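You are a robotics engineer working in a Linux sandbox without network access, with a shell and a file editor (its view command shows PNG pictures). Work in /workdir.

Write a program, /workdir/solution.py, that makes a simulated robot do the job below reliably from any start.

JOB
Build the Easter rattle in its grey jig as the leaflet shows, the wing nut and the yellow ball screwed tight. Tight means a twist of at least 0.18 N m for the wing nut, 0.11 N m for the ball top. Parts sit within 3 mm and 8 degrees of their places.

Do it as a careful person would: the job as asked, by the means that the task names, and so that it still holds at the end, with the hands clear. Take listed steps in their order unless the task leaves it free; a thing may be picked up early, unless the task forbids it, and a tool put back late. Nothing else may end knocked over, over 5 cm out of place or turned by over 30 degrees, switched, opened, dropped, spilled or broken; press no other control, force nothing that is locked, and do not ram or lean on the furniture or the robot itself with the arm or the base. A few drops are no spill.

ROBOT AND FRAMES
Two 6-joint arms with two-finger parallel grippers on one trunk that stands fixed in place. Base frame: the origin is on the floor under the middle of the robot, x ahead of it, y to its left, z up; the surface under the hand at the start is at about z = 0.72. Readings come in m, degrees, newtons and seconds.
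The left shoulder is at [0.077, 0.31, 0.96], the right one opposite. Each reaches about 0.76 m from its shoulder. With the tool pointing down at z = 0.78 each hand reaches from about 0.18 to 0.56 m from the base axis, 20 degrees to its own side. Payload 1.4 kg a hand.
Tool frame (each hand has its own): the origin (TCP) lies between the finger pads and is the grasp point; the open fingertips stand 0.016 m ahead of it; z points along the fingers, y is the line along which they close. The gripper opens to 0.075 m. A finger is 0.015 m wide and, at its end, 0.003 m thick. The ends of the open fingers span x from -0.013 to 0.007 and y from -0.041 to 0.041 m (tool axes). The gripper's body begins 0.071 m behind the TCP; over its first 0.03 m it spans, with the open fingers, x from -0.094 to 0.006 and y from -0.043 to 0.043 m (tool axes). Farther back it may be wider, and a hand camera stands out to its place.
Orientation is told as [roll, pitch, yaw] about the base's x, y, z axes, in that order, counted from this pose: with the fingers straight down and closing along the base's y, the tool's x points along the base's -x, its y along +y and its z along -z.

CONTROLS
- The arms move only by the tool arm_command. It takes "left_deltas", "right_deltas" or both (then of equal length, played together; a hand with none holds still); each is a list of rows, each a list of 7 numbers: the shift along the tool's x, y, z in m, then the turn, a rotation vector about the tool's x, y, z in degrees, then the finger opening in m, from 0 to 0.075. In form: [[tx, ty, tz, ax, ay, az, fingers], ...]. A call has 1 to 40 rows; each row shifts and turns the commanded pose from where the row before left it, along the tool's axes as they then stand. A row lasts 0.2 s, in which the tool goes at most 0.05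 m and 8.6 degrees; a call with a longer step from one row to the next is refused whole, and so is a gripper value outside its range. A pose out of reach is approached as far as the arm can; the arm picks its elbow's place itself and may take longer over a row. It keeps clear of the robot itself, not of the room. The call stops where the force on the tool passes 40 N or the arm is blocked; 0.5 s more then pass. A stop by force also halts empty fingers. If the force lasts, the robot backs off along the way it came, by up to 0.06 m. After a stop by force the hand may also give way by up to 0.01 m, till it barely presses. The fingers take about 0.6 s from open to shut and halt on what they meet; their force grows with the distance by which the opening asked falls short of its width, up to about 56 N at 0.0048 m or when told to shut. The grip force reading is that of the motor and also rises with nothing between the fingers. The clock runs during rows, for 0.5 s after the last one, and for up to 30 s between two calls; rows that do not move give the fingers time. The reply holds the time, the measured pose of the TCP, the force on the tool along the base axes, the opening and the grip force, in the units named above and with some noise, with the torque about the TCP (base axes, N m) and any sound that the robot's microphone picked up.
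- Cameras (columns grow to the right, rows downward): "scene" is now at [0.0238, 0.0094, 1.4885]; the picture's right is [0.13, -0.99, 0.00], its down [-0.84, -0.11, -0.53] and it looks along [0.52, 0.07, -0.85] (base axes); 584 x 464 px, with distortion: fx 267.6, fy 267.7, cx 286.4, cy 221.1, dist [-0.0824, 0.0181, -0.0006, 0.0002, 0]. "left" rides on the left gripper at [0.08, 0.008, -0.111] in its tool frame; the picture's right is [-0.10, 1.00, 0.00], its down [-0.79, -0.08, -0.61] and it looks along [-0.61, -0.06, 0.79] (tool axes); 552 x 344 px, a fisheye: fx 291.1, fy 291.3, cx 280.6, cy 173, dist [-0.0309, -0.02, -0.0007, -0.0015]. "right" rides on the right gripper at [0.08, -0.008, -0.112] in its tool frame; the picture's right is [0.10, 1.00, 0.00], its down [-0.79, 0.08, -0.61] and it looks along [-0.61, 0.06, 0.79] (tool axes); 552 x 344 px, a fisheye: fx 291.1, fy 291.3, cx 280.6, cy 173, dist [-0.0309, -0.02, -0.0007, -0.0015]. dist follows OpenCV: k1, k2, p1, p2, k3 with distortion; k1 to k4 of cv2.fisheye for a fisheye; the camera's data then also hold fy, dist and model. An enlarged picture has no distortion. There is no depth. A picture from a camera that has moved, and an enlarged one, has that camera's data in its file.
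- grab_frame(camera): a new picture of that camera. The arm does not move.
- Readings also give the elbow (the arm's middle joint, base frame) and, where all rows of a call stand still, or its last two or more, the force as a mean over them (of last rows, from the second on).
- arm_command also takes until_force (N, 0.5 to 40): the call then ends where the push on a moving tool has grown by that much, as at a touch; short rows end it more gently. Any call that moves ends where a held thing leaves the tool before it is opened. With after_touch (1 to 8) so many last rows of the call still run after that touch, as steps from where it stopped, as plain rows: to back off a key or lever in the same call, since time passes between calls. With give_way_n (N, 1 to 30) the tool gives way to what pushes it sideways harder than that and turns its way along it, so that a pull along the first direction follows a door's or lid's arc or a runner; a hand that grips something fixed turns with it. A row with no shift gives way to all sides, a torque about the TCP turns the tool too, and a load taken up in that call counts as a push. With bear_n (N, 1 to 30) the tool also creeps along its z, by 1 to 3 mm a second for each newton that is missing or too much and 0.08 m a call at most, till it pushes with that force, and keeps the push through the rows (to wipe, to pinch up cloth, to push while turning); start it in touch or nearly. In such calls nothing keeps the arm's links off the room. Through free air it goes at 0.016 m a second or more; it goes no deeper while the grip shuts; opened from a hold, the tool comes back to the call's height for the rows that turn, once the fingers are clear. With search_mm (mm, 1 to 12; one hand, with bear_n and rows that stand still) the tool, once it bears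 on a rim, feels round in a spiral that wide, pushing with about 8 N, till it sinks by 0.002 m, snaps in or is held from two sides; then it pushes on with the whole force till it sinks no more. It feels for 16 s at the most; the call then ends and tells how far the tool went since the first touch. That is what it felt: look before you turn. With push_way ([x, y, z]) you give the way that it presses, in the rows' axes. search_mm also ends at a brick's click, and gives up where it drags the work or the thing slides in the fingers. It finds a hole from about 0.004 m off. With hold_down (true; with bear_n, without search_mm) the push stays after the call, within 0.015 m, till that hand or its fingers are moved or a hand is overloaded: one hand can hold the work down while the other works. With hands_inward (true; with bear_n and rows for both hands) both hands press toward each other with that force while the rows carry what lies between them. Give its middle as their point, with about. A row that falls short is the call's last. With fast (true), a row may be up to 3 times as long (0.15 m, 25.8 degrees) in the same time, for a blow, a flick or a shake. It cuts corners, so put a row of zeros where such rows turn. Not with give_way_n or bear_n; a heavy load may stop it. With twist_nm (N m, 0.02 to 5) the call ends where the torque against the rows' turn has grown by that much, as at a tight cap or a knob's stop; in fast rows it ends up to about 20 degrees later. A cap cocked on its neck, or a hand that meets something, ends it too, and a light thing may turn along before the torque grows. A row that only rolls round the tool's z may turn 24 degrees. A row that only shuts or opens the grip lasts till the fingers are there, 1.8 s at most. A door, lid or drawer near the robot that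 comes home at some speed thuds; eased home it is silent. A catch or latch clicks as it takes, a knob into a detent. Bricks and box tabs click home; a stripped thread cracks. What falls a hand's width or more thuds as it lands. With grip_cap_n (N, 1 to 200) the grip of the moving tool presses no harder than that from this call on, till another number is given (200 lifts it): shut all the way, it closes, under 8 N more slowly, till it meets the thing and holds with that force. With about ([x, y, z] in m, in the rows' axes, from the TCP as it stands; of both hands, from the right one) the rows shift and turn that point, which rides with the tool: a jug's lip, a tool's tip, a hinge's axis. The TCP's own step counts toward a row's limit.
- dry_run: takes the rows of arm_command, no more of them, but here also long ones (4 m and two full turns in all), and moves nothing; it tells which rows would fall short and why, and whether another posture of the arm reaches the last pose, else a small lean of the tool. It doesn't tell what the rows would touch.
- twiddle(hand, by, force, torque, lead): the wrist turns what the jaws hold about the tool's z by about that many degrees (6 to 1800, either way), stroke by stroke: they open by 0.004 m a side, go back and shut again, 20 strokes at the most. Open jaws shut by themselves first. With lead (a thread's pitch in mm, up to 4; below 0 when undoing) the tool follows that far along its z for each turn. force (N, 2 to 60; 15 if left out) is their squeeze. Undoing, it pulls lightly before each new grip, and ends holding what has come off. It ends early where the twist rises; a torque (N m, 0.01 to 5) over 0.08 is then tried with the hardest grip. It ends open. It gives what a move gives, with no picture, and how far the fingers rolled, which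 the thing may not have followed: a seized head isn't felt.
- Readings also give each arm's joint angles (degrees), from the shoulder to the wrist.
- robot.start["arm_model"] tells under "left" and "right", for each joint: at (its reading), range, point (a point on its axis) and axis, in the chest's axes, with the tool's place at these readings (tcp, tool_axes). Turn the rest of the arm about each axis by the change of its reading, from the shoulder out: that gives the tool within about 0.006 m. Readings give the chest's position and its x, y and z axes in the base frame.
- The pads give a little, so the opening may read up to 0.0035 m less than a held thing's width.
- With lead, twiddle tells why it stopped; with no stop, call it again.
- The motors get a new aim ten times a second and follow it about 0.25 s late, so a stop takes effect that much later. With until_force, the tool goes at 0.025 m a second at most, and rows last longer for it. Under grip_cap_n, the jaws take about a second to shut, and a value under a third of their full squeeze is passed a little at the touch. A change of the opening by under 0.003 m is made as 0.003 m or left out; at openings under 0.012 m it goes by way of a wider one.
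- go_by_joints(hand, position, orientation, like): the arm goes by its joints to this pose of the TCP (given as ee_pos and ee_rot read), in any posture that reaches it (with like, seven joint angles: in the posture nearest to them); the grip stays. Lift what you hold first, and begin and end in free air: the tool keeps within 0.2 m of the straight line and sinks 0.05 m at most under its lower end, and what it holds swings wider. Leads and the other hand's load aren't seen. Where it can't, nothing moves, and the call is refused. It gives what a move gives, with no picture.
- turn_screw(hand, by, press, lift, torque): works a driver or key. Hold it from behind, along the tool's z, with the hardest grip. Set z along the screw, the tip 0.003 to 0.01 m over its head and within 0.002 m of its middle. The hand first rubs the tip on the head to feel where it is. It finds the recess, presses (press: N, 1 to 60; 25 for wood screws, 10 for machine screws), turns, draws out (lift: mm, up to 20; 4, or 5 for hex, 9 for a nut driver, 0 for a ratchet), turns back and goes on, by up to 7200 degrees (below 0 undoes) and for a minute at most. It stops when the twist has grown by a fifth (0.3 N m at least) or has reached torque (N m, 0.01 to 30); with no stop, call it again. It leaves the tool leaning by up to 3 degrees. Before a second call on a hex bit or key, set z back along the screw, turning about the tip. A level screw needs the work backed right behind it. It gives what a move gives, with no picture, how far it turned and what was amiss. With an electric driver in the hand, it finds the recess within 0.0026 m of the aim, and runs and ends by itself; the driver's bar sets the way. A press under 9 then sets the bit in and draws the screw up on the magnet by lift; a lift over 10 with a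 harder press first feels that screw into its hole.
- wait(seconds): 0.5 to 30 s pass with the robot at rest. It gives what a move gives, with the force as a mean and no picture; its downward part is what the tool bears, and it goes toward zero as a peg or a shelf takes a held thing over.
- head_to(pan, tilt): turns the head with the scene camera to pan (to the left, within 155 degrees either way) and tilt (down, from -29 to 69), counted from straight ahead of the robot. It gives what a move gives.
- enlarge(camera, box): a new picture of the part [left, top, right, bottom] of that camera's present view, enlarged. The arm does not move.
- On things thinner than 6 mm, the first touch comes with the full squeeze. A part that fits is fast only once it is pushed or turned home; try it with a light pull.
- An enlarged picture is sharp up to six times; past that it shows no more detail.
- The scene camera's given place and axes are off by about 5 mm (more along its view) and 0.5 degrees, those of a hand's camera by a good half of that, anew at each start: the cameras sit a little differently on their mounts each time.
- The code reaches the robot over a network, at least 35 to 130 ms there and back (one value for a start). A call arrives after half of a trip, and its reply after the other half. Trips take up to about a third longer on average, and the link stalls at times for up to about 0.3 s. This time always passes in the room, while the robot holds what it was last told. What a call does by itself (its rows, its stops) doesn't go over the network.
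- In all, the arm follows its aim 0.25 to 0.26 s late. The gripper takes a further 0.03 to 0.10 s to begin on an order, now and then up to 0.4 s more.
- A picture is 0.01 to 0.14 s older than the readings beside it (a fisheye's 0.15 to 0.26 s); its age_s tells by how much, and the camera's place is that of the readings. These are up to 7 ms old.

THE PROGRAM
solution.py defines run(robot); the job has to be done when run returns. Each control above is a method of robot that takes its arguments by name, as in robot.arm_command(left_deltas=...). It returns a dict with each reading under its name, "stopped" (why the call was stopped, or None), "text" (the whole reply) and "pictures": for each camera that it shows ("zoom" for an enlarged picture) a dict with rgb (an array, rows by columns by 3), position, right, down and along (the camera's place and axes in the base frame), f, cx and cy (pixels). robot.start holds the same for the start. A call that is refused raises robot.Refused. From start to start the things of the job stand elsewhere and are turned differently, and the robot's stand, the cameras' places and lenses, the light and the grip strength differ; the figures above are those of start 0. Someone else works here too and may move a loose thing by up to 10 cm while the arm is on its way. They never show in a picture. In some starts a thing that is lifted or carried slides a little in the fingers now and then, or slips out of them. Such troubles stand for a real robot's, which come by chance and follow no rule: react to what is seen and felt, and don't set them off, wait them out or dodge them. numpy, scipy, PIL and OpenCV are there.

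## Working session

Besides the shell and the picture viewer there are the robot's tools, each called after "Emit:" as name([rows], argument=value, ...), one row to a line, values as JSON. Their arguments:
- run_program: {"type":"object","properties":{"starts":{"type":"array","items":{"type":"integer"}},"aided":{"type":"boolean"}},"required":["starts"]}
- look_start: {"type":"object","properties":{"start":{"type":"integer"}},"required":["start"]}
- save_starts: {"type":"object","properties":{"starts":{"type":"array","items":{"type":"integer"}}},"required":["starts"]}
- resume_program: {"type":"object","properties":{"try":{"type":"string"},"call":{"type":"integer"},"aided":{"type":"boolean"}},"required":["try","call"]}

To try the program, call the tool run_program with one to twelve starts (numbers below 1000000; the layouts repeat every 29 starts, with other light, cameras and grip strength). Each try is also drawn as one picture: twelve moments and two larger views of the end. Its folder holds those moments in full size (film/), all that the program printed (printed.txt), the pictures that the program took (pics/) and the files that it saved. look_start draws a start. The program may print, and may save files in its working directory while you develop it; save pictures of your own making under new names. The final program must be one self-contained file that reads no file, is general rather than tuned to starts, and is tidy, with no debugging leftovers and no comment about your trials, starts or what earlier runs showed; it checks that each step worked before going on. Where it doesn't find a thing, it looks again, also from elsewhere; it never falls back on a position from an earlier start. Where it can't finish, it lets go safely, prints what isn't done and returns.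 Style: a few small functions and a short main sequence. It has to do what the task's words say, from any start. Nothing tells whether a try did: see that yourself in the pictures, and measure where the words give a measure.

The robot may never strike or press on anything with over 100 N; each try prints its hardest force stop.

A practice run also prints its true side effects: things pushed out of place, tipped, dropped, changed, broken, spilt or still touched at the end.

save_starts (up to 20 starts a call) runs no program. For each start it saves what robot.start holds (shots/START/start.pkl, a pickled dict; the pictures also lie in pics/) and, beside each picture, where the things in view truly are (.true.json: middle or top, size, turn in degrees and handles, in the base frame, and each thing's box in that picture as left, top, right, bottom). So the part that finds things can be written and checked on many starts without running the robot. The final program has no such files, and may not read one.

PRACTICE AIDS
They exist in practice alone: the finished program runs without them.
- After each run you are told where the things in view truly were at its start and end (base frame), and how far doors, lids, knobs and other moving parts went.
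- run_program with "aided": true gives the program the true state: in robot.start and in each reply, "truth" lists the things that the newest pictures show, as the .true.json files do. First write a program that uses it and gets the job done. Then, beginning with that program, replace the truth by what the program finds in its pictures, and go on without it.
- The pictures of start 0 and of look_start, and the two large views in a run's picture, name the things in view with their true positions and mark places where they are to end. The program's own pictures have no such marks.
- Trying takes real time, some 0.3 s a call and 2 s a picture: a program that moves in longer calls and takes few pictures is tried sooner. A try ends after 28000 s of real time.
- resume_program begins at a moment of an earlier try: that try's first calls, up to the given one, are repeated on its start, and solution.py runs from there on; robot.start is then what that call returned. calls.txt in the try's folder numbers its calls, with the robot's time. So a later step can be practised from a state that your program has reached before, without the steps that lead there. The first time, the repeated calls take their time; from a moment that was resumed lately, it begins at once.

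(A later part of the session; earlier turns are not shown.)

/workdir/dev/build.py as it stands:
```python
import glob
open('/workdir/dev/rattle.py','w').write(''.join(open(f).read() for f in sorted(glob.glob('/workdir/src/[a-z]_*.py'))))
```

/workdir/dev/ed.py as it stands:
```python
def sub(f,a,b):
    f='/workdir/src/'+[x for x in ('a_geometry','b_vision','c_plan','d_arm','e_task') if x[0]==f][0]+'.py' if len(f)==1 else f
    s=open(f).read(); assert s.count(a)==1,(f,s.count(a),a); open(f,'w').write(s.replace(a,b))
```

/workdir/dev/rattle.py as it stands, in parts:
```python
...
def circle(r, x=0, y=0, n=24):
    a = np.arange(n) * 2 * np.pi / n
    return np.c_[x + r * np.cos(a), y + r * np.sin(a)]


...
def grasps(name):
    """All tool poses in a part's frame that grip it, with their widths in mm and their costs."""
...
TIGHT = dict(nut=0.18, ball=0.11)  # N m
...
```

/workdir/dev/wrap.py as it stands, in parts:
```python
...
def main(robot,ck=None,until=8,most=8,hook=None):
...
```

```bash
cd /workdir; cat src/e_task.py
```

```text
# ---------------------------------------------------------------- the table

ORDER = ('handle', 'plain', 'cog', 'block', 'reed', 'painted', 'nut', 'ball')
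SEATS = dict(  # what a part sits on, where (mm), from how high it is threaded on (mm), and its step of symmetry
    handle=('jig', (0, 0, 7.8), 38, 90), plain=('handle', (0, 0, 72), 54, 360), cog=('handle', (0, 0, 80.5), 45, 90),
    block=('plain', (0, 0, 8), 47, 360), reed=('block', (82.5, 0, 0), 26, 180), painted=('block', (0, 0, 25), 22, 360),
    nut=('plain', (166, 0, 41), 14, 15), ball=('handle', (0, 0, 114.2), 12, 15))
BESIDE = dict(handle=['jig'], plain=['jig', 'handle'], cog=['plain', 'handle'], block=['plain'], reed=['plain', 'block', 'cog'],
              painted=['plain', 'block', 'cog', 'handle'], nut=['block', 'painted', 'plain'], ball=['cog', 'painted', 'handle'])
IN_RACK = dict(handle=pose([-0.06, 0.02, 0.006]), reed=pose([0.035, 0.03, 0.021]))
TIGHT = dict(nut=0.18, ball=0.11)  # N m
THREAD = dict(nut=0.006, ball=0.006)  # how far above its seat a part meets its thread


def around(points, margin):
    """The corners of boxes round points."""
    return (np.reshape(points, (-1, 1, 3)) + margin * np.array(list(itertools.product((-1, 1), repeat=3)))).reshape(-1, 3)


def drifts(body, handled):
    """How far a body moves between two looks as a rule; and, for the part being handled, by a slip or a push."""
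    if body.name in ('jig', 'fingers'):
        return [0]
    if body.arm:
        pivot = adjoint(inv(body.local @ body.middle) @ pose(PAD))
        return [doubt(0.05, 0.2), pivot @ doubt((4, 0.5, 4), (2, 7, 2)) @ pivot.T]
    return [doubt(0.3, 0.3), level_doubt(body.T, (6, 6, 4), (2, 2, 6))][:1 + handled]


class Workshop:
    """The robot with what it knows of the table."""

    def __init__(self, robot):
        self.robot, self.belief = robot, Belief()
        self.arms = {side: Arm(robot, name, self.belief) for name, side in SIDES.items()}
        self.head = Body(None, camera_pose(robot.start['pictures']['scene']))
        self.head.lens = robot.start['pictures']['scene']
        self.belief.enrol(self.head, doubt((5, 5, 8), 0.5))
        self.pan = robot.start['head pan, tilt'][0]
        self.things, self.done = {}, []

    def put(self, name, T, mm, degrees, arm=None, like=None):
        """Believe a thing to be at T, give or take so much along and about the room's axes."""
        body = self.things.setdefault(name, Body(SHAPES[name], T, name=name))
        self.belief.place(body, T, level_doubt(T, mm, degrees), arm, self.things.get(like))
        return body

    def ground(self, *without, fitted=()):
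        """The table without some things, and with the parts that are going to be fitted."""
        frame = self.things['jig'].T if 'jig' in self.things else pose([0.6, 0, TABLE], rz(self.pan - 90))
        bodies = [b for b in self.things.values() if b.name not in without and not b.arm]
        return Ground(frame, bodies + [Body(SHAPES[n], self.place_of(n)) for n in fitted])

    def park(self):
        for arm in self.arms.values():
            arm.park(self.pan, self.ground())

    def head_view(self, area, columns, rows):
        """The head camera's view of a rectangle on the table, from several enlarged pictures."""
        steps = np.array([(area[3] - area[2]) / columns, (area[1] - area[2]) / rows])
        tiles = [area[2] + (oblong(0, 1, 0, 1) + at) @ steps for at in np.ndindex(columns, rows)]
        return View([enlarged(self.robot, 'scene', self.head, around(tile, 0.015)) for tile in tiles], self.head)

    def search(self, view, name, area):
        """Look for a thing all over an area. Tells whether it was found."""
        known, shape = list(self.things.values()), SHAPES[name]
        step, span = dict(jig=(5, 360), plain=(6, 360), painted=(6, 360), rack=(6, 180), rest=(8, 180),
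                          cog=(11.25, 90), ball=(360, 360)).get(name, (15, 360))
        turns = rz(np.arange(0, span, step)) @ (FACING if name == 'nut' else np.eye(3))
        z = TABLE + dict(painted=0.014, plain=0.007).get(name, 0)
        best = (0, None)
        for colour, body in candidates(view, name, turns, z, coloured(view, name, area, known))[:6]:
            S = doubt((10, 3, 6), (12, 4, 3)) if name == 'plain' else level_doubt(body.T, (3, 3, 2), (1, 1, step / 2))
            edges, d, _ = locate(view, body, S, known)
            best = max(best, (colour ** 0.5 * max(edges, 0) ** 2, body.moved(d).T), key=lambda b: b[0])
        trace('search', name, best[0] / 10)
        if best[0] < 0.12:
            return False
        R, middle = best[1][:3, :3], apply(best[1], shape.middle)
        if name == 'plain':
            z = TABLE
        else:
            level = min(turns, key=lambda turn: norm(turn - R))
            R = rot(rotvec(R @ level.T) * [0, 0, 1]) @ level
        height = apply(resting(shape, R, middle, z), shape.middle)[2]
        T = resting(shape, R, view.on_level(view.pixels(middle), height), z)
        body = self.put(name, T, (6, 6, 0.2), 1 if name == 'plain' else (0.1, 0.1, 2))
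        return self.belief.measure(view, body, known) or not self.things.pop(name)

    def search_rack(self, view):
        """The handle and the reed stand in the rack, whichever way round that lies."""
        names = [n for n in IN_RACK if n not in self.things]
        S, known = doubt((1.5, 1.5, 1), 1), list(self.things.values())
        ways = [self.things['rack'].T @ pose(R=R) for R in rz([0, 180])]
        rack = max(ways, key=lambda T: sum(locate(view, Body(SHAPES[n], T @ IN_RACK[n]), S, known)[0] for n in names))
        for name in names:
            if not self.belief.measure(view, self.put(name, rack @ IN_RACK[name], (1.5, 1.5, 0.3), 0.7, like='rack'), known):
                del self.things[name]

    def survey(self):
        """Find the jig and everything that lies loose, with the arms out of the way."""
        self.park()
        if 'jig' not in self.things:
            area = apply(pose([0.55, 0, TABLE], rz(self.pan - 90)), np.c_[oblong(-0.35, 0.35, -0.2, 0.2), np.zeros(4)])
            if not self.search(self.head_view(area, 2, 1), 'jig', area):
                raise Trouble('the jig was not found')
        area = apply(self.things['jig'].T, WORK_AREA)
        view = self.head_view(area, 4, 2)
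        self.measure_all(view, doubt(2, 0.5), 0.45)
        for name in ('painted', 'block', 'ball', 'rack', 'plain', 'rest', 'cog', 'nut'):
            if name not in self.things:
                self.search(view, name, area)
            if name == 'rack' and name in self.things:
                self.search_rack(view)
        return view

    def measure_all(self, view, drift, least):
        """Forget the loose things that do not show where they should."""
        built = [self.things[n] for n in self.done]
        self.belief.measure(view, self.things['jig'], self.things.values(), fixed=built)
        for name, body in list(self.things.items()):
            others = [b for b in self.things.values() if b is not body]
            if name not in ('jig', *self.done) and len(outline(view, body, others)[0]) > 0.5 * len(outline(view, body, [])[0]):
                if not self.belief.measure(view, body, others, [drift], least=least):
                    trace('lost', name)
                    del self.things[name]

    def look(self, arm, name, margin, beside=()):
        """Measure a part, and these things beside it, in an enlarged picture of the hand camera."""
        part = self.things[name]
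        view = arm.view(around(apply(part.T, part.shape.corners), margin))
        bodies = {**self.things, 'fingers': arm.jaws}
        order = [name, *beside] if part.arm else [*beside, name]
        seen = {n: self.belief.measure(view, bodies[n], bodies.values(), drifts(bodies[n], n == name)) for n in order}
        return seen[name]

    def look_round(self, arm, handled=None):
        """A wide look, to learn the arm's errors from what shows best."""
        view = arm.view(apply(arm.camera.T, around([0, 0, 0.2], 0.08)))
        bodies, built = [*self.things.values(), arm.jaws], [self.things[n] for n in self.done]
        showing = {b: len(outline(view, b, [o for o in bodies if o is not b])[0]) for b in bodies}
        showing[self.things['jig']] += sum(showing.pop(b) for b in built)
        for body in sorted(showing, key=lambda b: (not b.arm, -showing[b])):
            if showing[body] > 40:
                self.belief.measure(view, body, bodies, drifts(body, body.name == handled), built if body.name == 'jig' else ())

    def place_of(self, name):
        """Where the jig or a part of the rattle is, or is going to be."""
        return self.things[name].T if name in ('jig', *self.done) else self.seats(name)[0]

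    def seats(self, name):
        """All poses at which a part is in its place."""
        base, offset, _, step = SEATS[name]
        T = self.place_of(base) @ pose(np.array(offset) / 1000)
        if name in ('plain', 'painted'):
            T[:2, 3] = apply(self.place_of('handle'), [0, 0, 0.09])[:2]
        return pose(T[:3, 3], rz(yaw(self.things['jig'].T if name == 'plain' else T) + np.arange(0, 360, step)))

    def nearest_seat(self, name, T):
        return min(self.seats(name), key=lambda seat: norm(seat[:3, :3] - T[:3, :3]))

    def offset(self, name):
        """How far a part is above its seat, how far beside it at worst, and the shift and turn that take it there."""
        T, corners = self.things[name].T, SHAPES[name].corners
        seat = self.nearest_seat(name, T)
        if name in TIGHT:
            seat[:3, :3] = rz(yaw(T))
        off = apply(seat, corners) - apply(T, corners)
        return -off[:, 2].mean(), norm(off[:, :2], axis=1).max(), np.r_[off.mean(0), rotvec(seat[:3, :3] @ T[:3, :3].T)]

    def in_place(self, name):
        above, aside, _ = self.offset(name)
        return above < THREAD.get(name, 0) + 0.003 and aside < 0.005

    # ------------------------------------------------------------ moving parts

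    def fetching(self, name, ground):
        """For each arm, the cost of each grasp for lifting a part from where it lies."""
        T = self.things[name].T
        return {side: grasps(name)[2] + grasp_costs(side, name, [T, up(0.04) @ T], ground) for side in self.arms}

    def hemmed_in(self):
        """Later parts that the growing rattle would put out of reach."""
        for k, name in enumerate(ORDER):
            if k > len(self.done) and name in self.things:
                now, then = (min(map(np.min, self.fetching(name, ground).values()))
                             for ground in (self.ground(name), self.ground(*ORDER[:k + 1], fitted=ORDER[:k])))
                if then > now + 2 and then > 4:
                    yield name

    def plan(self, name, fetch=None):
        """Choose (arm, grasp, pose to take the part to, whether that is its seat), or nothing."""
        earlier, own = ORDER[:ORDER.index(name)], grasps(name)[2]
        direct = fetch is None and len(earlier) == len(self.done)
        fetch = fetch or self.fetching(name, self.ground(name))
        seats, entry = self.seats(name), up(SEATS[name][2] / 1000 + 0.006)
        ground, sure = self.ground(name, *earlier, fitted=earlier), np.flatnonzero(own < MAKESHIFT)
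        at_seat = {s: np.array([grasp_costs(s, name, [G, entry @ G], ground, sure) for G in seats]) for s in self.arms}
        cost, side = min(((fetch[s] + at_seat[s]).min() if direct else np.inf, s) for s in fetch)
        if cost > (10 if name in IN_RACK else 6):
            deliver = {s: own + at_seat[s].min(0) for s in self.arms}
            other, first, k, spot = best_stopover(name, self.things['jig'].T, self.ground(name, fitted=earlier), fetch, deliver)
            if other < cost:
                return self.arms[first], k, spot, False
        if np.isfinite(cost):
            seat, k = np.unravel_index((fetch[side] + at_seat[side]).argmin(), at_seat[side].shape)
            return self.arms[side], k, seats[seat], True

    def opening(self, name, tool, width):
        """How wide the jaws can open round a part of that width (mm)."""
        extra = 12 if self.ground(name).admits(tool[None], np.array([width]), 12)[0] else 7
        return min(width + extra, 75) / 1000

    def pick(self, arm, name, k):
        """Take a part by a grasp. Tells whether it did; it does not where a near look speaks against the grasp."""
        part, grasp, width = self.things[name], grasps(name)[0][k], grasps(name)[1][k]
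        self.arms[-arm.side].park(self.pan, self.ground())
        arm.opening = min(width / 1000 + 0.024, 0.075)
        arm.travel(arm.above(up(0.04) @ part.T @ grasp, np.array([[0, 0, -0.08]])), self.ground())
        self.look_round(arm, name)
        if min(self.ground(name).room(up(0.002) @ part.T @ grasp, *hand_points(width + 6)), slack(arm.side, part.T @ grasp)) < 0:
            return False
        arm.opening = self.opening(name, up(0.002) @ part.T @ grasp, width)
        for height in (0.035, 0.015):
            arm.go(up(height) @ part.T @ grasp)
            if not self.look(arm, name, 0.01, ['fingers']):
                raise self.missing(name)
        arm.go(up(0.001) @ part.T @ grasp, 0.005)
        arm.settle(part.T @ grasp)
        opening = arm.opening
        arm.set_jaws(0)
        if arm.width < 0.001 or abs(arm.width * 1000 - width) > (5 if grasps(name)[2][k] < MAKESHIFT else 16):
            arm.set_jaws(opening)
            raise self.missing(name)
        arm.held, arm.grasp = self.put(name, part.T, 1.2, 1.5, arm, name), k
        arm.go(up(0.035) @ arm.tool, 0.006)
        self.watch(arm)
        return True

    def missing(self, name):
        del self.things[name]
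        return Trouble(f'the {name} is not where it should be')

    def watch(self, arm, beside=()):
        if not self.look(arm, arm.held.name, 0.012, beside):
            raise Trouble(f'the {arm.held.name} does not show in the hand')

    def release(self, arm):
        part, arm.held = arm.held, None
        self.put(part.name, part.T, 1.2, 1.5, like=part.name)
        arm.set_jaws(self.opening(part.name, up(0.002) @ arm.tool, round(arm.width * 1000) + 1))
        arm.go(up(0.03) @ arm.tool, 0.008)

    def set_down(self, arm, spot):
        """Set the held part down on the table."""
        part = arm.held
        goal = lambda height: up(height) @ spot @ inv(part.local)
        arm.travel(goal(0.025), self.ground())
        self.look_round(arm)
        arm.go(goal(0.01))
        self.look(arm, part.name, 0.012)
        arm.go(goal(0.001), 0.004)
        arm.settle(goal(-0.001), 0.002)
        self.release(arm)
        if spot[2, 2] > 0.5:
            self.put(part.name, resting(part.shape, rz(yaw(part.T)), part.centre[:3, 3]), (2, 2, 1), (1, 1, 3), like=part.name)

    def thread_on(self, arm, seat):
        """Lower the held part to its seat, looking and correcting on the way; where it catches, wiggle it."""
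        part, name = arm.held, arm.held.name
        entry, floor = SEATS[name][2] / 1000, THREAD.get(name, 0)
        goal = lambda height: up(height) @ self.nearest_seat(name, seat) @ inv(part.local)
        arm.travel(arm.above(goal(entry), arm.riders()), self.ground())
        self.look_round(arm)
        arm.go(goal(entry + 0.012))
        self.watch(arm, BESIDE[name])
        height, lead, waited = entry + 0.004, np.zeros(6), 0
        arm.go(goal(height), 0.005)
        for _ in range(50):
            self.watch(arm, BESIDE[name])
            above, aside, error = self.offset(name)
            trace('thread', name, above, aside, height, waited, -error, lead)
            if above < floor + 0.001 or waited and self.in_place(name) and (floor or waited > 2):
                return
            error[3:] -= error[3:].clip(-0.008, 0.008)
            lead = (lead + 0.6 * error).clip(-MOST_LEAD, MOST_LEAD)
            caught, wiggle = above > height + 0.0055, [(0, 0)]
            if caught and waited >= 5:
                height, lead, waited = min(above + 0.008, entry + 0.004), 0 * lead, 0
            elif caught:
                height, waited = max(height - 0.001, above - 0.01), waited + 1
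                wiggle = [*circle(0.0015 + 0.0005 * waited, n=8), (0, 0)]
            elif aside < 0.001 or waited >= 3 or above < entry - 0.003:
                height, waited = min(height - 0.002, above - 0.004), 0
            else:
                waited += 1
            middle = pose(part.centre[:3, 3])
            arm.follow([pose([x, y, 0]) @ middle @ untwist(lead) @ inv(middle) @ goal(height) for x, y in wiggle])
        raise Trouble(f'the {name} does not go into its place')

    def move(self, name, arm, k, goal, is_seat):
        """Take a part to its seat or to a stopover."""
        if not self.pick(arm, name, k):
            return
        SAVE(self, 'picked', side=arm.side, goal=goal, is_seat=is_seat)
        if is_seat:
            self.thread_on(arm, goal)
            self.release(arm)
            self.inspect(arm, name)
        else:
            self.set_down(arm, goal)

    # ------------------------------------------------------------ screwing

    def plan_strokes(self, name):
        """Choose (arm, grasp, the part's yaw where a stroke starts) for screwing by quarter turns."""
        tools, widths, costs = grasps(name)
        among = np.flatnonzero((widths > 20) & (costs < 1) & (tools[:, 2, 2] < -0.5) & (tools[:, 2] @ np.r_[PAD, 1] < 0.0115))
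        ground, options = self.ground(name), []
        for side, seat in itertools.product(self.arms, self.seats(name)):
            cost = grasp_costs(side, name, [seat, up(0.03) @ seat, *seat @ pose(R=rz([15, -30, -60, -100]))], ground, among)
            options.append((cost.min(), self.arms[side], tools[cost.argmin()], yaw(seat)))
        cost, *best = min(options, key=lambda option: option[0])
        if not np.isfinite(cost):
            raise Trouble(f'no grasp turns the {name}')
        return best

    def inspect(self, arm, name):
        """Measure a part that is on the jig. Gives its height above its seat."""
        if not self.look(arm, name, 0.02, BESIDE[name]):
            raise Trouble(f'the {name} does not show in its place')
        trace('inspect', name, *self.offset(name), TRUTH(name))
        return self.offset(name)[0]

    def on_stud(self, name, height, angle, degrees=8):
        T = pose(self.seats(name)[0][:3, 3] + [0, 0, np.clip(height, 0, THREAD[name] + 0.0005)], rz(angle))
        self.put(name, T, (0.5, 0.5, 0.6), (1, 1, degrees), like=SEATS[name][0])

    def stroke(self, arm, name, turn, near, torques):
        """Turn the gripped part clockwise by about so many degrees. Gives how far it went and whether it is tight.

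        Near its seat the part is turned bit by bit. The median of the torques felt so far is the joints' friction.
        """
        axis, grip = pose(self.things[name].T[:3, 3]), arm.tool
        at = lambda angle: up(-0.002) @ axis @ pose(R=rz(-angle)) @ inv(axis) @ grip
        twist_felt = lambda count: np.mean(torques[-count:]) - np.median(torques)
        angle, tight = 0, False
        while not tight and angle < turn + (8 if twist_felt(1) > 0.06 else -1):
            step = 2.5 if twist_felt(1) > 0.06 else min(15 if near else turn, turn - angle)
            arm.follow([at(a) for a in np.linspace(angle, angle + step, int(step / 8) + 2)[1:]])
            angle += step
            torques.append(arm.reply[arm.name + '_wrist_torque'][2])
            tight = near and twist_felt(2) > TIGHT[name] + 0.06
            trace('  piece', round(angle), round(-yaw(arm.tool @ inv(grip))), twist_felt(1) / 10, TRUTH(name)) if twist_felt(1) > 0.06 else 0
        return -yaw(arm.tool @ inv(grip)), tight

    def screw(self, name):
        """Turn a part that sits on its stud, stroke by stroke, until it is tight."""
        part = self.things[name]
        arm, grasp, start = self.plan_strokes(name)
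        tool = lambda angle: pose(part.T[:3, 3], rz(angle)) @ up(-0.0025) @ grasp
        self.arms[-arm.side].park(self.pan, self.ground())
        self.on_stud(name, self.offset(name)[0], yaw(part.T))
        arm.opening, torques = 0.05, [0.04] * 3
        arm.travel(arm.above(tool(start), arm.riders()), self.ground())
        self.look_round(arm)
        arm.go(up(0.02) @ tool(start))
        self.on_stud(name, self.inspect(arm, name), yaw(part.T))
        arm.go(tool(start))
        for _ in range(60):
            height = self.inspect(arm, name)
            angle = start + ((yaw(part.T) - start + 75) % 90 - 75 if name == 'nut' else 0)
            SAVE(self, 'stroke', side=arm.side)
            arm.go(tool(angle))
            arm.settle(tool(angle), 0.002)
            arm.set_jaws(0)
            turned, tight = self.stroke(arm, name, angle - start + 90, height < 0.0035, torques) if arm.width > 0.009 else (0, 0)
            self.on_stud(name, height - turned / 360 * 0.001, yaw(part.T) - turned, 8 if turned else 40)
            arm.set_jaws(0.05)
            if tight:
                return arm.go(up(0.03) @ arm.tool, 0.008)
            arm.follow([tool(a) for a in np.linspace(angle - turned, start, 13)])
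        raise Trouble(f'the {name} does not get tight')

    # ------------------------------------------------------------ the job

    def step(self):
        """Do the next thing that brings the rattle on."""
        name = ORDER[len(self.done)]
        if name not in self.things:
            self.survey()
        if name not in self.things:
            raise Trouble(f'the {name} was not found')
        if self.in_place(name):
            if name in TIGHT:
                self.screw(name)
            return self.done.append(name)
        for name in [*self.hemmed_in(), name]:
            plan = self.plan(name)
            if plan:
                return self.move(name, *plan)
        raise Trouble(f'no grasp reaches the {name}')

    def recover(self):
        """Empty the hands and look at the table anew."""
        for side, arm in self.arms.items():
            if arm.held and arm.width > 0.001:
                only = np.where(np.arange(len(grasps(arm.held.name)[0])) == arm.grasp, 0, np.inf)
                plan = self.plan(arm.held.name, {side: only})
                self.set_down(arm, plan[2]) if plan else self.release(arm)
            elif arm.held:
                del self.things[arm.held.name]
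                arm.held = None
            elif arm.opening == 0:
                arm.set_jaws(arm.width + 0.012)
        self.survey()


MOST_LEAD = np.array([0.004, 0.004, 0, 0.025, 0.025, 0.025])  # of the aim over the part's place, in m and radians


def SAVE(*a, **k):
    pass


def trace(*a):
    pass


def TRUTH(name):
    pass


def NOTE(*a):
    pass
```

```bash
cd /workdir/dev; cat > /tmp/e1.py <<'EOF'
from ed import sub
sub('a',"(8.1, 27.6)], n=32)))","(8.1, 27.6)], n=12), creases=False))")
sub('c',"for z in (11, 16) for R in all_round])[name]","for z in (11, 16) for R in all_round[1::2]])[name]")
sub('e',"""TIGHT = dict(nut=0.18, ball=0.11)  # N m
THREAD = dict(nut=0.006, ball=0.006)  # how far above its seat a part meets its thread
""","""TIGHT = dict(nut=0.25, ball=0.2)  # N m: well over the 0.18 and 0.11 that count as tight
THREAD = dict(nut=0.006, ball=0.004)  # how far above its seat a part meets its thread
MOST_LEAD = np.array([0.004, 0.004, 0, 0.025, 0.025, 0.025])  # of the aim over a part's place, in m and radians
""")
sub('e',"""MOST_LEAD = np.array([0.004, 0.004, 0, 0.025, 0.025, 0.025])  # of the aim over the part's place, in m and radians


""","")
sub('e',"""                wiggle = [*circle(0.0015 + 0.0005 * waited, n=8), (0, 0)]
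""","""                wiggle = spiral(0.002 + 0.001 * waited)
""")
sub('e',"""def drifts(body, handled):""","""def spiral(radius):
    \"\"\"Points that wind out to a radius and in again.\"\"\"
    return np.tile(circle(radius, n=10), (3, 1)) * np.sin(np.linspace(0.2, np.pi, 30))[:, None]


def drifts(body, handled):""")
sub('e',"""        angle, tight = 0, False
        while not tight and angle < turn + (8 if twist_felt(1) > 0.06 else -1):""","""        angle, width, tight, slipping = 0, arm.width, False, False
        while not tight and not slipping and angle < turn + (8 if twist_felt(1) > 0.06 else -1):""")
sub('e',"""            tight = near and twist_felt(2) > TIGHT[name] + 0.06
""","""            slipping = twist_felt(2) > 0.1 and arm.width < width - 0.0006
            tight = near and twist_felt(2) > TIGHT[name] - 0.04 * slipping
""")
EOF
PYTHONPATH=. python /tmp/e1.py && python build.py && cat > ../solution.py <<'EOF'
import sys
sys.path.insert(0,'/workdir/dev')
from wrap import *
def run(robot): main(robot, most=4)
EOF
python -c "
import rattle as r
print(len(r.grasps('ball')[0]), set(r.grasps('ball')[1]))"; cat lv.py; cat t9.py
```

```text
1728 {np.int64(29)}
"""compact log view: lv.py dir from to [mode]"""
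import sys,re,glob
d=glob.glob(f'/workdir/runs/{sys.argv[1]}*')[0]; a,b=int(sys.argv[2]),int(sys.argv[3]); mode=sys.argv[4] if len(sys.argv)>4 else 'alt'
for l in open(d+'/log.txt'):
    m=re.match(r'\[(\d+) (\d+)s\] (.*)',l)
    if not m:
        if 'File' in l or 'Trouble' in l or 'Error' in l: print(l.rstrip()[:150])
        continue
    n=int(m[1]); t=m[3]
    if not a<=n<=b: continue
    kind='a' if re.match(r'\s+[lr] \d',t) else 'l' if re.match(r'\s+(look|round)',t) else 'e' if t.startswith(('==','CHECK')) else 't'
    if kind in mode or kind=='e': print(n,re.sub(r'\[ +','[',re.sub(r' +',' ',t)).strip()[:230])
import time,pickle,sys
from rattle import *
import rattle as r, data, dbg
from mont import mont
np.set_printoptions(precision=3,suppress=True,linewidth=200)
class Fake:
    def __init__(s,n): s.start=pickle.load(open(f'/workdir/shots/{n}/start.pkl','rb')); s.S=data.shots(n)
def world(n):
    rb=Fake(n); w=Workshop(rb); w.park=lambda:None; w.head_view=lambda *a:View(rb.S[1:4],w.head); w.head.local=camera_pose(rb.S[1])
    w.scores={}; old=w.search
    def search(v,name,a): x=old(v,name,a); w.scores[name]=round(w.score,2); return x
    w.search=search; v=w.survey(); return w,v
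if __name__=='__main__':
  ims=[];out={}
  for n in data.LAY:
    t0=time.time(); w,v=world(n); tr=data.truth(n); print(n,f'{time.time()-t0:.1f}s',' '.join(f'{k}:{x}' for k,x in w.scores.items()))
    ks=[k for k in tr if k in w.things]; E=np.array([w.things[k].centre[:3,3]-tr[k]['centre'] for k in ks])*1000; E-=np.median(E,0)*[1,1,0]
    print('   ',' '.join(f"{k}{e.round().astype(int)}y{(np.degrees(np.arctan2(*w.things[k].T[1::-1,0]))-tr[k]['yaw']+180)%360-180:.0f}" for k,e in zip(ks,E) if k=='plain' or abs(e).max()>2.5),'tilt',round(np.degrees(np.arccos(w.things['plain'].T[2,2]))) if 'plain' in w.things else None,tr['plain']['tilt'],'missing',set(SHAPES)-set(w.things))
    ims.append(dbg.draw(v,list(w.things.values()))); out[n]={k:b.T for k,b in w.things.items()}
  pickle.dump(out,open('/tmp/found2.pkl','wb')); mont(ims,'/tmp/a.png',2,0.55)
```

Emit:
run_program(starts=[0,1,2,3])

```text
start 0: the program ran to its end; ended at 648 s after 523 calls; force stops 0; side effects: none; picture: runs/023_start0/film.png
truly, at the start (base frame, m): rattle handle middle [0.563, -0.235, 0.789], turned -117.0 degrees; plain cheek middle [0.488, 0.42, 0.751], turned -146.0 degrees; cog wheel middle [0.453, 0.203, 0.732], turned -121.0 degrees; slotted end block middle [0.401, 0.065, 0.733], turned -40.0 degrees; wooden reed middle [0.528, -0.324, 0.753], turned -117.0 degrees; painted cheek middle [0.343, 0.388, 0.738], turned -89.0 degrees; wing nut middle [0.573, 0.175, 0.727], turned -139.0 degrees; ball top middle [0.323, 0.212, 0.734], turned 169.0 degrees; cheek rest middle [0.388, 0.389, 0.727], turned -89.0 degrees; rattle parts block middle [0.518, -0.279, 0.735], turned -117.0 degrees
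truly, at the end (base frame, m): rattle handle middle [0.515, 0.119, 0.791], turned -90.0 degrees; plain cheek middle [0.515, 0.041, 0.827], turned -90.0 degrees; cog wheel middle [0.515, 0.119, 0.821], turned 180.0 degrees; slotted end block middle [0.516, -0.03, 0.821], turned -90.0 degrees; wooden reed middle [0.515, 0.038, 0.82], turned -89.0 degrees; painted cheek middle [0.515, 0.04, 0.838], turned -90.0 degrees; ball top middle [0.323, 0.212, 0.734], turned 169.0 degrees; rooster body middle [0.437, -0.545, 0.746], turned -90.0 degrees; cheek rest middle [0.389, 0.389, 0.727], turned -89.0 degrees; axle block middle [0.44, -0.69, 0.741], turned -90.0 degrees; cart wheel middle [0.56, -0.47, 0.769], turned -90.0 degrees; cart wheel middle [0.56, -0.535, 0.769], turned -90.0 degrees; linchpin middle [0.56, -0.595, 0.746], turned -90.0 degrees; wheel parts block middle [0.56, -0.585, 0.731], turned -90.0 degrees; linchpin middle [0.56, -0.645, 0.746], turned -90.0 degrees; rattle parts block middle [0.517, -0.279, 0.735], turned -117.0 degrees
trouble 28 the nut is not where it should be
trouble 472 no grasp reaches the nut
trouble 491 the nut was not found
trouble 507 the nut was not found
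trouble 523 the nut was not found
done 6 real 962s cpu 100s

start 1: the program ran to its end; ended at 1171 s after 847 calls; force stops 0; side effects: none; picture: runs/023_start1/film.png
truly, at the start (base frame, m): rattle handle middle [0.45, -0.111, 0.789], turned -94.0 degrees; plain cheek middle [0.476, 0.573, 0.752], turned -39.0 degrees; cog wheel middle [0.326, 0.294, 0.732], turned 19.0 degrees; slotted end block middle [0.574, 0.335, 0.733], turned -2.0 degrees; wooden reed middle [0.454, -0.207, 0.753], turned -94.0 degrees; painted cheek middle [0.339, 0.488, 0.738], turned -90.0 degrees; wing nut middle [0.391, 0.17, 0.727], turned 177.0 degrees; ball top middle [0.535, -0.128, 0.734], turned -17.0 degrees; rooster body middle [0.437, -0.445, 0.746], turned -90.0 degrees; axle block middle [0.44, -0.59, 0.741], turned -90.0 degrees; cart wheel middle [0.56, -0.435, 0.769], turned -90.0 degrees; cart wheel middle [0.56, -0.37, 0.769], turned -90.0 degrees; linchpin middle [0.56, -0.495, 0.746], turned -90.0 degrees; linchpin middle [0.56, -0.545, 0.746], turned -90.0 degrees; wheel parts block middle [0.56, -0.485, 0.731], turned -90.0 degrees; cheek rest middle [0.384, 0.488, 0.727], turned -90.0 degrees
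truly, at the end (base frame, m): rattle handle middle [0.515, 0.22, 0.791], turned 180.0 degrees; plain cheek middle [0.515, 0.142, 0.827], turned -90.0 degrees; cog wheel middle [0.515, 0.22, 0.82], turned 0.0 degrees; slotted end block middle [0.516, 0.072, 0.821], turned -89.0 degrees; wooden reed middle [0.515, 0.139, 0.82], turned -89.0 degrees; painted cheek middle [0.584, 0.134, 0.724], turned -89.0 degrees; wing nut middle [0.391, 0.17, 0.727], turned 177.0 degrees; ball top middle [0.535, -0.128, 0.734], turned -17.0 degrees; rooster body middle [0.437, -0.445, 0.746], turned -90.0 degrees; cheek rest middle [0.384, 0.488, 0.727], turned -90.0 degrees; axle block middle [0.44, -0.59, 0.741], turned -90.0 degrees; cart wheel middle [0.56, -0.435, 0.769], turned -90.0 degrees; linchpin middle [0.56, -0.495, 0.746], turned -90.0 degrees; cart wheel middle [0.56, -0.37, 0.769], turned -90.0 degrees; linchpin middle [0.56, -0.545, 0.746], turned -90.0 degrees; wheel parts block middle [0.56, -0.485, 0.731], turned -90.0 degrees
trouble 360 the reed does not show in the hand
trouble 565 the painted does not go into its place
trouble 698 the painted does not go into its place
trouble 834 the painted does not go into its place
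trouble 847 no grasp reaches the painted
done 5 real 2497s cpu 184s

start 2: the program ran to its end; ended at 708 s after 554 calls; force stops 0; side effects: none; picture: runs/023_start2/film.png
truly, at the start (base frame, m): rattle handle middle [0.379, -0.185, 0.789], turned -84.0 degrees; plain cheek middle [0.576, 0.224, 0.756], turned -47.0 degrees; cog wheel middle [0.335, 0.093, 0.732], turned 11.0 degrees; slotted end block middle [0.348, -0.05, 0.733], turned 142.0 degrees; wooden reed middle [0.4, -0.278, 0.753], turned -84.0 degrees; painted cheek middle [0.428, 0.202, 0.738], turned -83.0 degrees; wing nut middle [0.333, 0.219, 0.727], turned -117.0 degrees; ball top middle [0.617, -0.058, 0.734], turned 3.0 degrees; rattle parts block middle [0.366, -0.247, 0.735], turned -84.0 degrees; cheek rest middle [0.473, 0.208, 0.727], turned -83.0 degrees
truly, at the end (base frame, m): rattle handle middle [0.515, 0.069, 0.791], turned -90.0 degrees; plain cheek middle [0.515, -0.009, 0.827], turned -90.0 degrees; cog wheel middle [0.515, 0.069, 0.821], turned -90.0 degrees; slotted end block middle [0.514, -0.079, 0.821], turned -90.0 degrees; wooden reed middle [0.515, -0.009, 0.82], turned 89.0 degrees; painted cheek middle [0.515, -0.01, 0.838], turned -90.0 degrees; wing nut middle [0.513, -0.286, 0.727], turned -18.0 degrees; ball top middle [0.617, -0.058, 0.734], turned 3.0 degrees; rooster body middle [0.437, -0.595, 0.746], turned -90.0 degrees; rattle parts block middle [0.365, -0.246, 0.735], turned -84.0 degrees; axle block middle [0.44, -0.74, 0.741], turned -90.0 degrees; cart wheel middle [0.56, -0.52, 0.769], turned -90.0 degrees; cart wheel middle [0.56, -0.585, 0.769], turned -90.0 degrees; linchpin middle [0.56, -0.645, 0.746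], turned -90.0 degrees
trouble 447 the nut is not where it should be
trouble 471 the nut is not where it should be
trouble 494 the nut is not where it should be
trouble 536 no grasp reaches the nut
trouble 551 no grasp reaches the nut
done 6 real 1016s cpu 106s

start 3: the program ran to its end; ended at 1022 s after 696 calls; force stops 0; side effects: none; picture: runs/023_start3/film.png
truly, at the start (base frame, m): rattle handle middle [0.478, -0.137, 0.789], turned -98.0 degrees; plain cheek middle [0.608, 0.489, 0.756], turned -5.0 degrees; cog wheel middle [0.452, -0.032, 0.732], turned 155.0 degrees; slotted end block middle [0.576, -0.135, 0.733], turned -135.0 degrees; wooden reed middle [0.474, -0.233, 0.753], turned -98.0 degrees; painted cheek middle [0.464, 0.487, 0.738], turned -105.0 degrees; wing nut middle [0.399, 0.284, 0.727], turned -45.0 degrees; ball top middle [0.433, 0.074, 0.734], turned 53.0 degrees; rooster body middle [0.487, -0.495, 0.746], turned -90.0 degrees; axle block middle [0.49, -0.64, 0.741], turned -90.0 degrees; cart wheel middle [0.61, -0.485, 0.769], turned -90.0 degrees; cart wheel middle [0.61, -0.42, 0.769], turned -90.0 degrees; rattle parts block middle [0.449, -0.194, 0.735], turned -98.0 degrees; linchpin middle [0.61, -0.545, 0.746], turned -90.0 degrees; wheel parts block middle [0.61, -0.535, 0.731], turned -90.0 degrees; linchpin middle [0.61, -0.595, 0.746], turned -90.0 degrees
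truly, at the end (base frame, m): rattle handle middle [0.565, 0.17, 0.791], turned -90.0 degrees; plain cheek middle [0.565, 0.092, 0.827], turned -90.0 degrees; cog wheel middle [0.566, 0.17, 0.82], turned 180.0 degrees; slotted end block middle [0.565, 0.022, 0.821], turned -90.0 degrees; wooden reed middle [0.473, -0.232, 0.753], turned -98.0 degrees; painted cheek middle [0.464, 0.488, 0.738], turned -105.0 degrees; wing nut middle [0.399, 0.284, 0.727], turned -45.0 degrees; ball top middle [0.433, 0.074, 0.734], turned 53.0 degrees; rooster body middle [0.487, -0.495, 0.746], turned -90.0 degrees; axle block middle [0.49, -0.64, 0.741], turned -90.0 degrees; cheek rest middle [0.507, 0.476, 0.727], turned -105.0 degrees
trouble 226 the plain does not go into its place
trouble 394 the plain does not go into its place
trouble 676 the right arm was stopped: stopped in row 9 (right hand): the arm was blocked; the commanded pose is now the measured one
trouble 688 no grasp reaches the block
trouble 696 no grasp reaches the block
done 3 real 1507s cpu 127s
```

```bash
cd /workdir/dev; ls -ld --time-style=full-iso ../runs/023*; for s in 0 1 2 3; do echo; echo S$s; python lv.py 023_start$s 0 2000 x | grep -v -E 'CHECKPOINT|== plan' | tr '\n' ';' | sed 's/== //g'; done
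```

```text
drwxr-xr-x 7 agent agent 4096 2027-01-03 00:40:30.093111297 +0000 ../runs/023_start0
drwxr-xr-x 7 agent agent 4096 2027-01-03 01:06:16.201185210 +0000 ../runs/023_start1
drwxr-xr-x 7 agent agent 4096 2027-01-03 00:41:26.989114017 +0000 ../runs/023_start2
drwxr-xr-x 7 agent agent 4096 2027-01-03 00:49:54.973138301 +0000 ../runs/023_start3

S0
0 survey;16 pick left nut 669;28 TROUBLE the nut is not where it should be;28 recover;28 survey;39 pick right handle 345;52 thread_on right;105 pick left plain 1259;124 set_down left;137 pick left plain 1295;153 thread_on left;196 pick left cog 177;209 thread_on left;268 pick left block 29;282 thread_on left;327 pick right reed 950;344 set_down right;354 pick left reed 730;371 thread_on left;396 pick left painted 1383;409 set_down left;422 pick left painted 1422;435 thread_on left;468 pick left nut 93;472 TROUBLE no grasp reaches the nut;472 recover;472 survey;483 survey;491 TROUBLE the nut was not found;491 recover;491 survey;499 survey;507 TROUBLE the nut was not found;507 recover;507 survey;515 survey;523 TROUBLE the nut was not found;
S1
0 survey;16 pick left handle 342;31 thread_on left;76 pick left plain 3546;92 set_down left;102 pick left plain 1295;115 thread_on left;170 pick left cog 321;183 thread_on left;246 pick left block 318;259 thread_on left;324 pick left reed 868;340 thread_on left;360 TROUBLE the reed does not show in the hand;360 recover;360 set_down left;370 survey;381 pick left reed 730;394 thread_on left;443 pick left painted 1285;458 thread_on left;565 TROUBLE the painted does not go into its place;565 recover;567 survey;578 pick left painted 1235;591 thread_on left;698 TROUBLE the painted does not go into its place;698 recover;700 survey;711 pick left painted 1235;727 thread_on left;834 TROUBLE the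 painted does not go into its place;834 recover;836 survey;847 TROUBLE no grasp reaches the painted;
S2
0 survey;16 pick left handle 402;29 thread_on left;96 pick left plain 1127;110 thread_on left;157 pick left cog 320;171 thread_on left;224 pick right block 402;240 thread_on right;291 pick right reed 872;304 thread_on right;349 pick left painted 1234;365 thread_on left;400 pick left nut 93;416 set_down left;429 pick right nut 100;447 TROUBLE the nut is not where it should be;447 recover;447 survey;458 pick right nut 100;471 TROUBLE the nut is not where it should be;471 recover;471 survey;482 pick right nut 100;494 TROUBLE the nut is not where it should be;494 recover;494 survey;505 pick right nut 89;519 set_down right;532 pick right nut 24;536 TROUBLE no grasp reaches the nut;536 recover;536 survey;547 pick right nut 25;551 TROUBLE no grasp reaches the nut;
S3
0 survey;16 pick left handle 345;30 thread_on left;83 pick left plain 1295;96 set_down left;106 pick left plain 1290;119 thread_on left;226 TROUBLE the plain does not go into its place;226 recover;226 set_down left;239 survey;250 pick left plain 1300;263 set_down left;273 pick left plain 1290;287 thread_on left;394 TROUBLE the plain does not go into its place;394 recover;394 set_down left;407 survey;418 pick left plain 1299;434 set_down left;443 pick left plain 1290;456 thread_on left;493 pick left cog 544;507 thread_on left;552 pick right block 400;571 set_down right;584 pick right block 407;598 thread_on right;673 pick left block 461;676 TROUBLE the right arm was stopped: stopped in row 9 (right hand): the arm was blocked; the commanded pose is now the measured one;676 recover;676 survey;688 TROUBLE no grasp reaches the block;688 recover;688 survey;696 TROUBLE no grasp reaches the block;
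```

```bash
cd /workdir/dev; python lv.py 023_start0 0 40 alt | cut -c1-200; echo; python lv.py 023_start0 465 492 alt | cut -c1-200; ls ../runs/023_start0/ov | head -12; cat mont.py
```

```text
0 == survey
1 l 1 at [271.2 454.5 971.7] lead [-0.1 0. 0. 0. 0. 0. ] F [0. -0.3 -0.7] M [-3. 3. 4.] w75.0 g0
2 l 12 at [189.8 512.7 970.6] lead [-0.3 1.2 -0.6 0.2 -0.1 0.3] F [-0.7 -1.5 -0.2] M [3. 1. -2.] w75.0 g0
3 l 1 at [189.8 512.7 970.6] lead [-0.3 1.2 -0.6 0.2 -0.1 0.3] F [-0.1 -0.9 0.2] M [1. 0. -4.] w75.0 g0
4 r 1 at [300.6 -143.3 997.9] lead [0. 0. 0. 0. 0. 0.] F [-0.9 0.1 -0.3] M [2. -3. -3.] w75.0 g0
5 r 20 at [217.4 -494.9 968.6] lead [-0.8 0.1 1.4 -0.2 -0.2 -0.1] F [1.7 -0.9 -0.3] M [2. -5. -4.] w75.0 g0
6 r 1 at [217.4 -494.9 968.5] lead [-0.8 0.1 1.5 -0.2 -0.2 -0.1] F [1.4 -0.4 0.3] M [-1. 0. -6.] w75.0 g0
8 search jig 57.7
16 search painted 57.1
16 search block 77.0
16 search ball 86.7
16 search rack 77.1
16 search plain 61.3
16 search rest 32.4
16 search cog 42.8
16 search nut 23.3
16 look head jig 0.80 1.1/0.2; jig 0.77 0.3/0.1; painted 0.85 1.5/0.2; block 0.90 0.2/0.1; ball 0.97 0.0/0.1; rack 0.94 0.2/0.1; handle 0.61 0.3/0.4; reed 0.88 0.2/0.0; plain 0.83 0.5/0.3; rest 0.70 0
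16 == plan nut
16 == pick left nut 669
17 l 1 at [190.4 512.3 970.4] lead [-0.6 0.4 0.2 -0.1 -0.1 0. ] F [0.9 0.4 0.3] M [3. -4. -4.] w51.1 g0
18 l 19 at [570.6 182.4 888. ] lead [-1.4 -0.6 2. -0.1 -0.1 -0.2] F [-3. 0.9 -0.8] M [-1. -1. -3.] w51.1 g0
19 l 4 at [569.7 182.4 811.3] lead [-0.5 -0.6 1.5 -0.1 -0.1 -0.2] F [2.8 -0.7 -0.2] M [3. 2. -1.] w51.1 g0
20 round fingers 0.62 2.5/0.1; jig 0.72 9.0/2.3; nut* 0.71(0.62) 2.0/1.3
21 l 2 at [568.8 183.2 777.8] lead [-0.4 -1.1 -2.1 -0.3 0.2 0.3] F [-1. 1. 0.6] M [0. 3. -5.] w39.1 g0
22 look f1540 fingers 0.57 0.1/0.3; nut 0.66 6.1/2.5
23 l 1 at [566.1 181.9 763.4] lead [-0.2 1. -3.1 -0.3 0.3 -0.1] F [-0.2 0.2 0.9] M [2. 1. 5.] w39.1 g0
24 look f1462 fingers 0.72 0.7/0.4; nut 0.68 1.0/0.1
25 l 1 at [566.6 182.1 749.5] lead [-0.8 1.4 -3.2 -0.3 0.2 -0.2] F [-0.9 0. 0.1] M [3. 4. 2.] w39.1 g0
26 l 1 at [565.9 182.9 745.4] lead [-0.6 1.5 -3.2 -0.3 0.2 -0.2] F [-0.7 -0.1 0.1] M [4. 3. 4.] w39.1 g0
27 l 0 at [565.1 183. 742.3] lead [0.2 1.3 -0.1 -0.3 0.3 -0.2] F [0.4 -1.3 0.7] M [4. 4. 0.] w10.3 g56
28 l 0 at [565.4 183.3 743.9] lead [-0.1 1. -1.8 0.2 0.2 -0.2] F [-2.6 0.4 -0.3] M [0. -4. 6.] w39.3 g0
28 == TROUBLE the nut is not where it should be
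28 CHECKPOINT 28 trouble
28 == recover
28 == survey
29 l 8 at [566.9 182.2 898. ] lead [-1.5 1.1 -5.3 0.1 0.7 0. ] F [-0.8 -0.4 0.7] M [-1. -5. -1.] w39.3 g0
30 l 19 at [189.4 514.6 968.8] lead [0.1 -0.7 1.3 -0.1 -0.4 -0.2] F [-0.1 1.4 0.7] M [-3. 4. 1.] w39.3 g0
31 l 1 at [189.4 514.6 968.8] lead [0.1 -0.7 1.3 -0.1 -0.4 -0.2] F [1.2 1. 0.8] M [2. 1. 4.] w39.3 g0
39 search nut 13.7
39 look head jig 0.78 0.2/0.1; painted 0.86 1.2/0.2; block 0.91 1.2/0.2; ball 0.96 0.1/0.1; rack 0.97 0.2/0.2; handle 0.63 0.7/0.5; reed 0.91 0.2/0.1; plain 0.83 1.1/0.1; rest 0.70 1.4/0.2; cog 0.67 0
39 == plan handle
39 == pick right handle 345
40 r 1 at [217. -494.9 968.4] lead [0.3 0. 0.1 0.3 -0. -0.1] F [0.5 -0.5 0.5] M [3. 0. -5.] w46.0 g0

465 look f363 painted 0.70 0.1/0.4; plain 0.58 0.3/0.2; handle 0.67 0.4/0.2
465 thread painted 1.5 1.7 -7.9 3 [0.3 1.5 1.5 -0.3 -0.5 0.2] [-1.2 -4. 0. -0.7 0. 0. ]
466 l 0 at [514.7 44.4 841.9] lead [-0.9 -2.2 -0.6 -0.4 0.1 -0.2] F [-2.4 1.2 0.4] M [2. 3. 5.] w51.7 g0
467 l 2 at [514.2 45.2 867.2] lead [0.5 -0.8 4.7 -0.2 -0.4 -0.1] F [0. -0.2 -1.7] M [0. -4. 2.] w51.7 g0
468 look f300 handle 0.66 1.0/0.1; painted 0.72 1.3/1.6
468 inspect painted 2.5 1.9 [-0.2 -1.9 -2.5 0.4 2.1 0. ]
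468 CHECKPOINT 468 step
468 CHECKPOINT 468 done painted
468 == plan nut
468 == pick left nut 93
469 l 3 at [514.6 44.7 909.1] lead [-0.3 -0.1 -1. 0.1 0.2 -0. ] F [1.3 -0.3 0.5] M [3. -2. 3.] w54.7 g0
470 l 13 at [576.3 187.8 876.4] lead [-1. 2.9 -3.5 0.1 0.4 0.1] F [-3.5 1.7 -0.4] M [1. -2. -2.] w54.7 g0
471 l 4 at [574.8 189.2 809.6] lead [0.5 1.4 3.2 -0. -0.4 -0.1] F [4.7 -0.1 0.3] M [-2. 1. 3.] w54.7 g0
472 round fingers 0.62 0.1/0.1; jig 0.61 5.4/1.0; nut* 0.60(0.50) 3.6/3.6
472 CHECKPOINT 472 step
472 == plan nut
472 == TROUBLE no grasp reaches the nut
472 CHECKPOINT 472 trouble
472 == recover
472 == survey
473 l 4 at [575.7 183.8 874. ] lead [-1.1 0.9 -2.1 0.2 0.4 0.1] F [-2.2 0.1 -0.2] M [-3. -2. 0.] w54.7 g0
474 l 19 at [189.8 514.5 969.9] lead [-0.3 -0.7 0.1 0.2 -0. 0.4] F [0.7 1.2 0.9] M [-1. -1. -3.] w54.7 g0
475 l 1 at [189.8 514.5 969.9] lead [-0.3 -0.7 0.1 0.2 -0. 0.4] F [0.1 1.5 -0.1] M [3. 1. 1.] w54.7 g0
483 lost nut
483 search nut 9.8
483 look head jig 0.69 0.1/0.4; ball 0.97 0.1/0.1; rack 0.98 0.9/0.2; rest 0.85 1.5/0.2; nut 0.39 0.6/0.5 missing {'nut'}
483 == survey
491 search nut 8.3
491 look head jig 0.69 0.1/0.4; ball 0.97 0.1/0.1; rack 0.98 0.2/0.0; rest 0.86 0.7/0.1 missing {'nut'}
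491 == TROUBLE the nut was not found
491 CHECKPOINT 491 trouble
491 == recover
491 == survey
0016.jpg
0020.jpg
0022.jpg
0024.jpg
0039.jpg
0043.jpg
0045.jpg
0047.jpg
0052.jpg
0056.jpg
0058.jpg
0060.jpg
import sys, cv2, numpy as np
def mont(files,out,cols=2,scale=1.0):
    ims=[cv2.imread(f) if isinstance(f,str) else f for f in files]
    if scale!=1: ims=[cv2.resize(i,None,fx=scale,fy=scale,interpolation=cv2.INTER_AREA if scale<1 else cv2.INTER_CUBIC) for i in ims]
    h=max(i.shape[0] for i in ims); w=max(i.shape[1] for i in ims)
    rows=(len(ims)+cols-1)//cols
    M=np.zeros((rows*h,cols*w,3),np.uint8)
    for k,i in enumerate(ims):
        M[k//cols*h:k//cols*h+i.shape[0],k%cols*w:k%cols*w+i.shape[1]]=i
    cv2.imwrite(out,M)
if __name__=='__main__':
    mont(sys.argv[4:],sys.argv[1],int(sys.argv[2]),float(sys.argv[3]))
```

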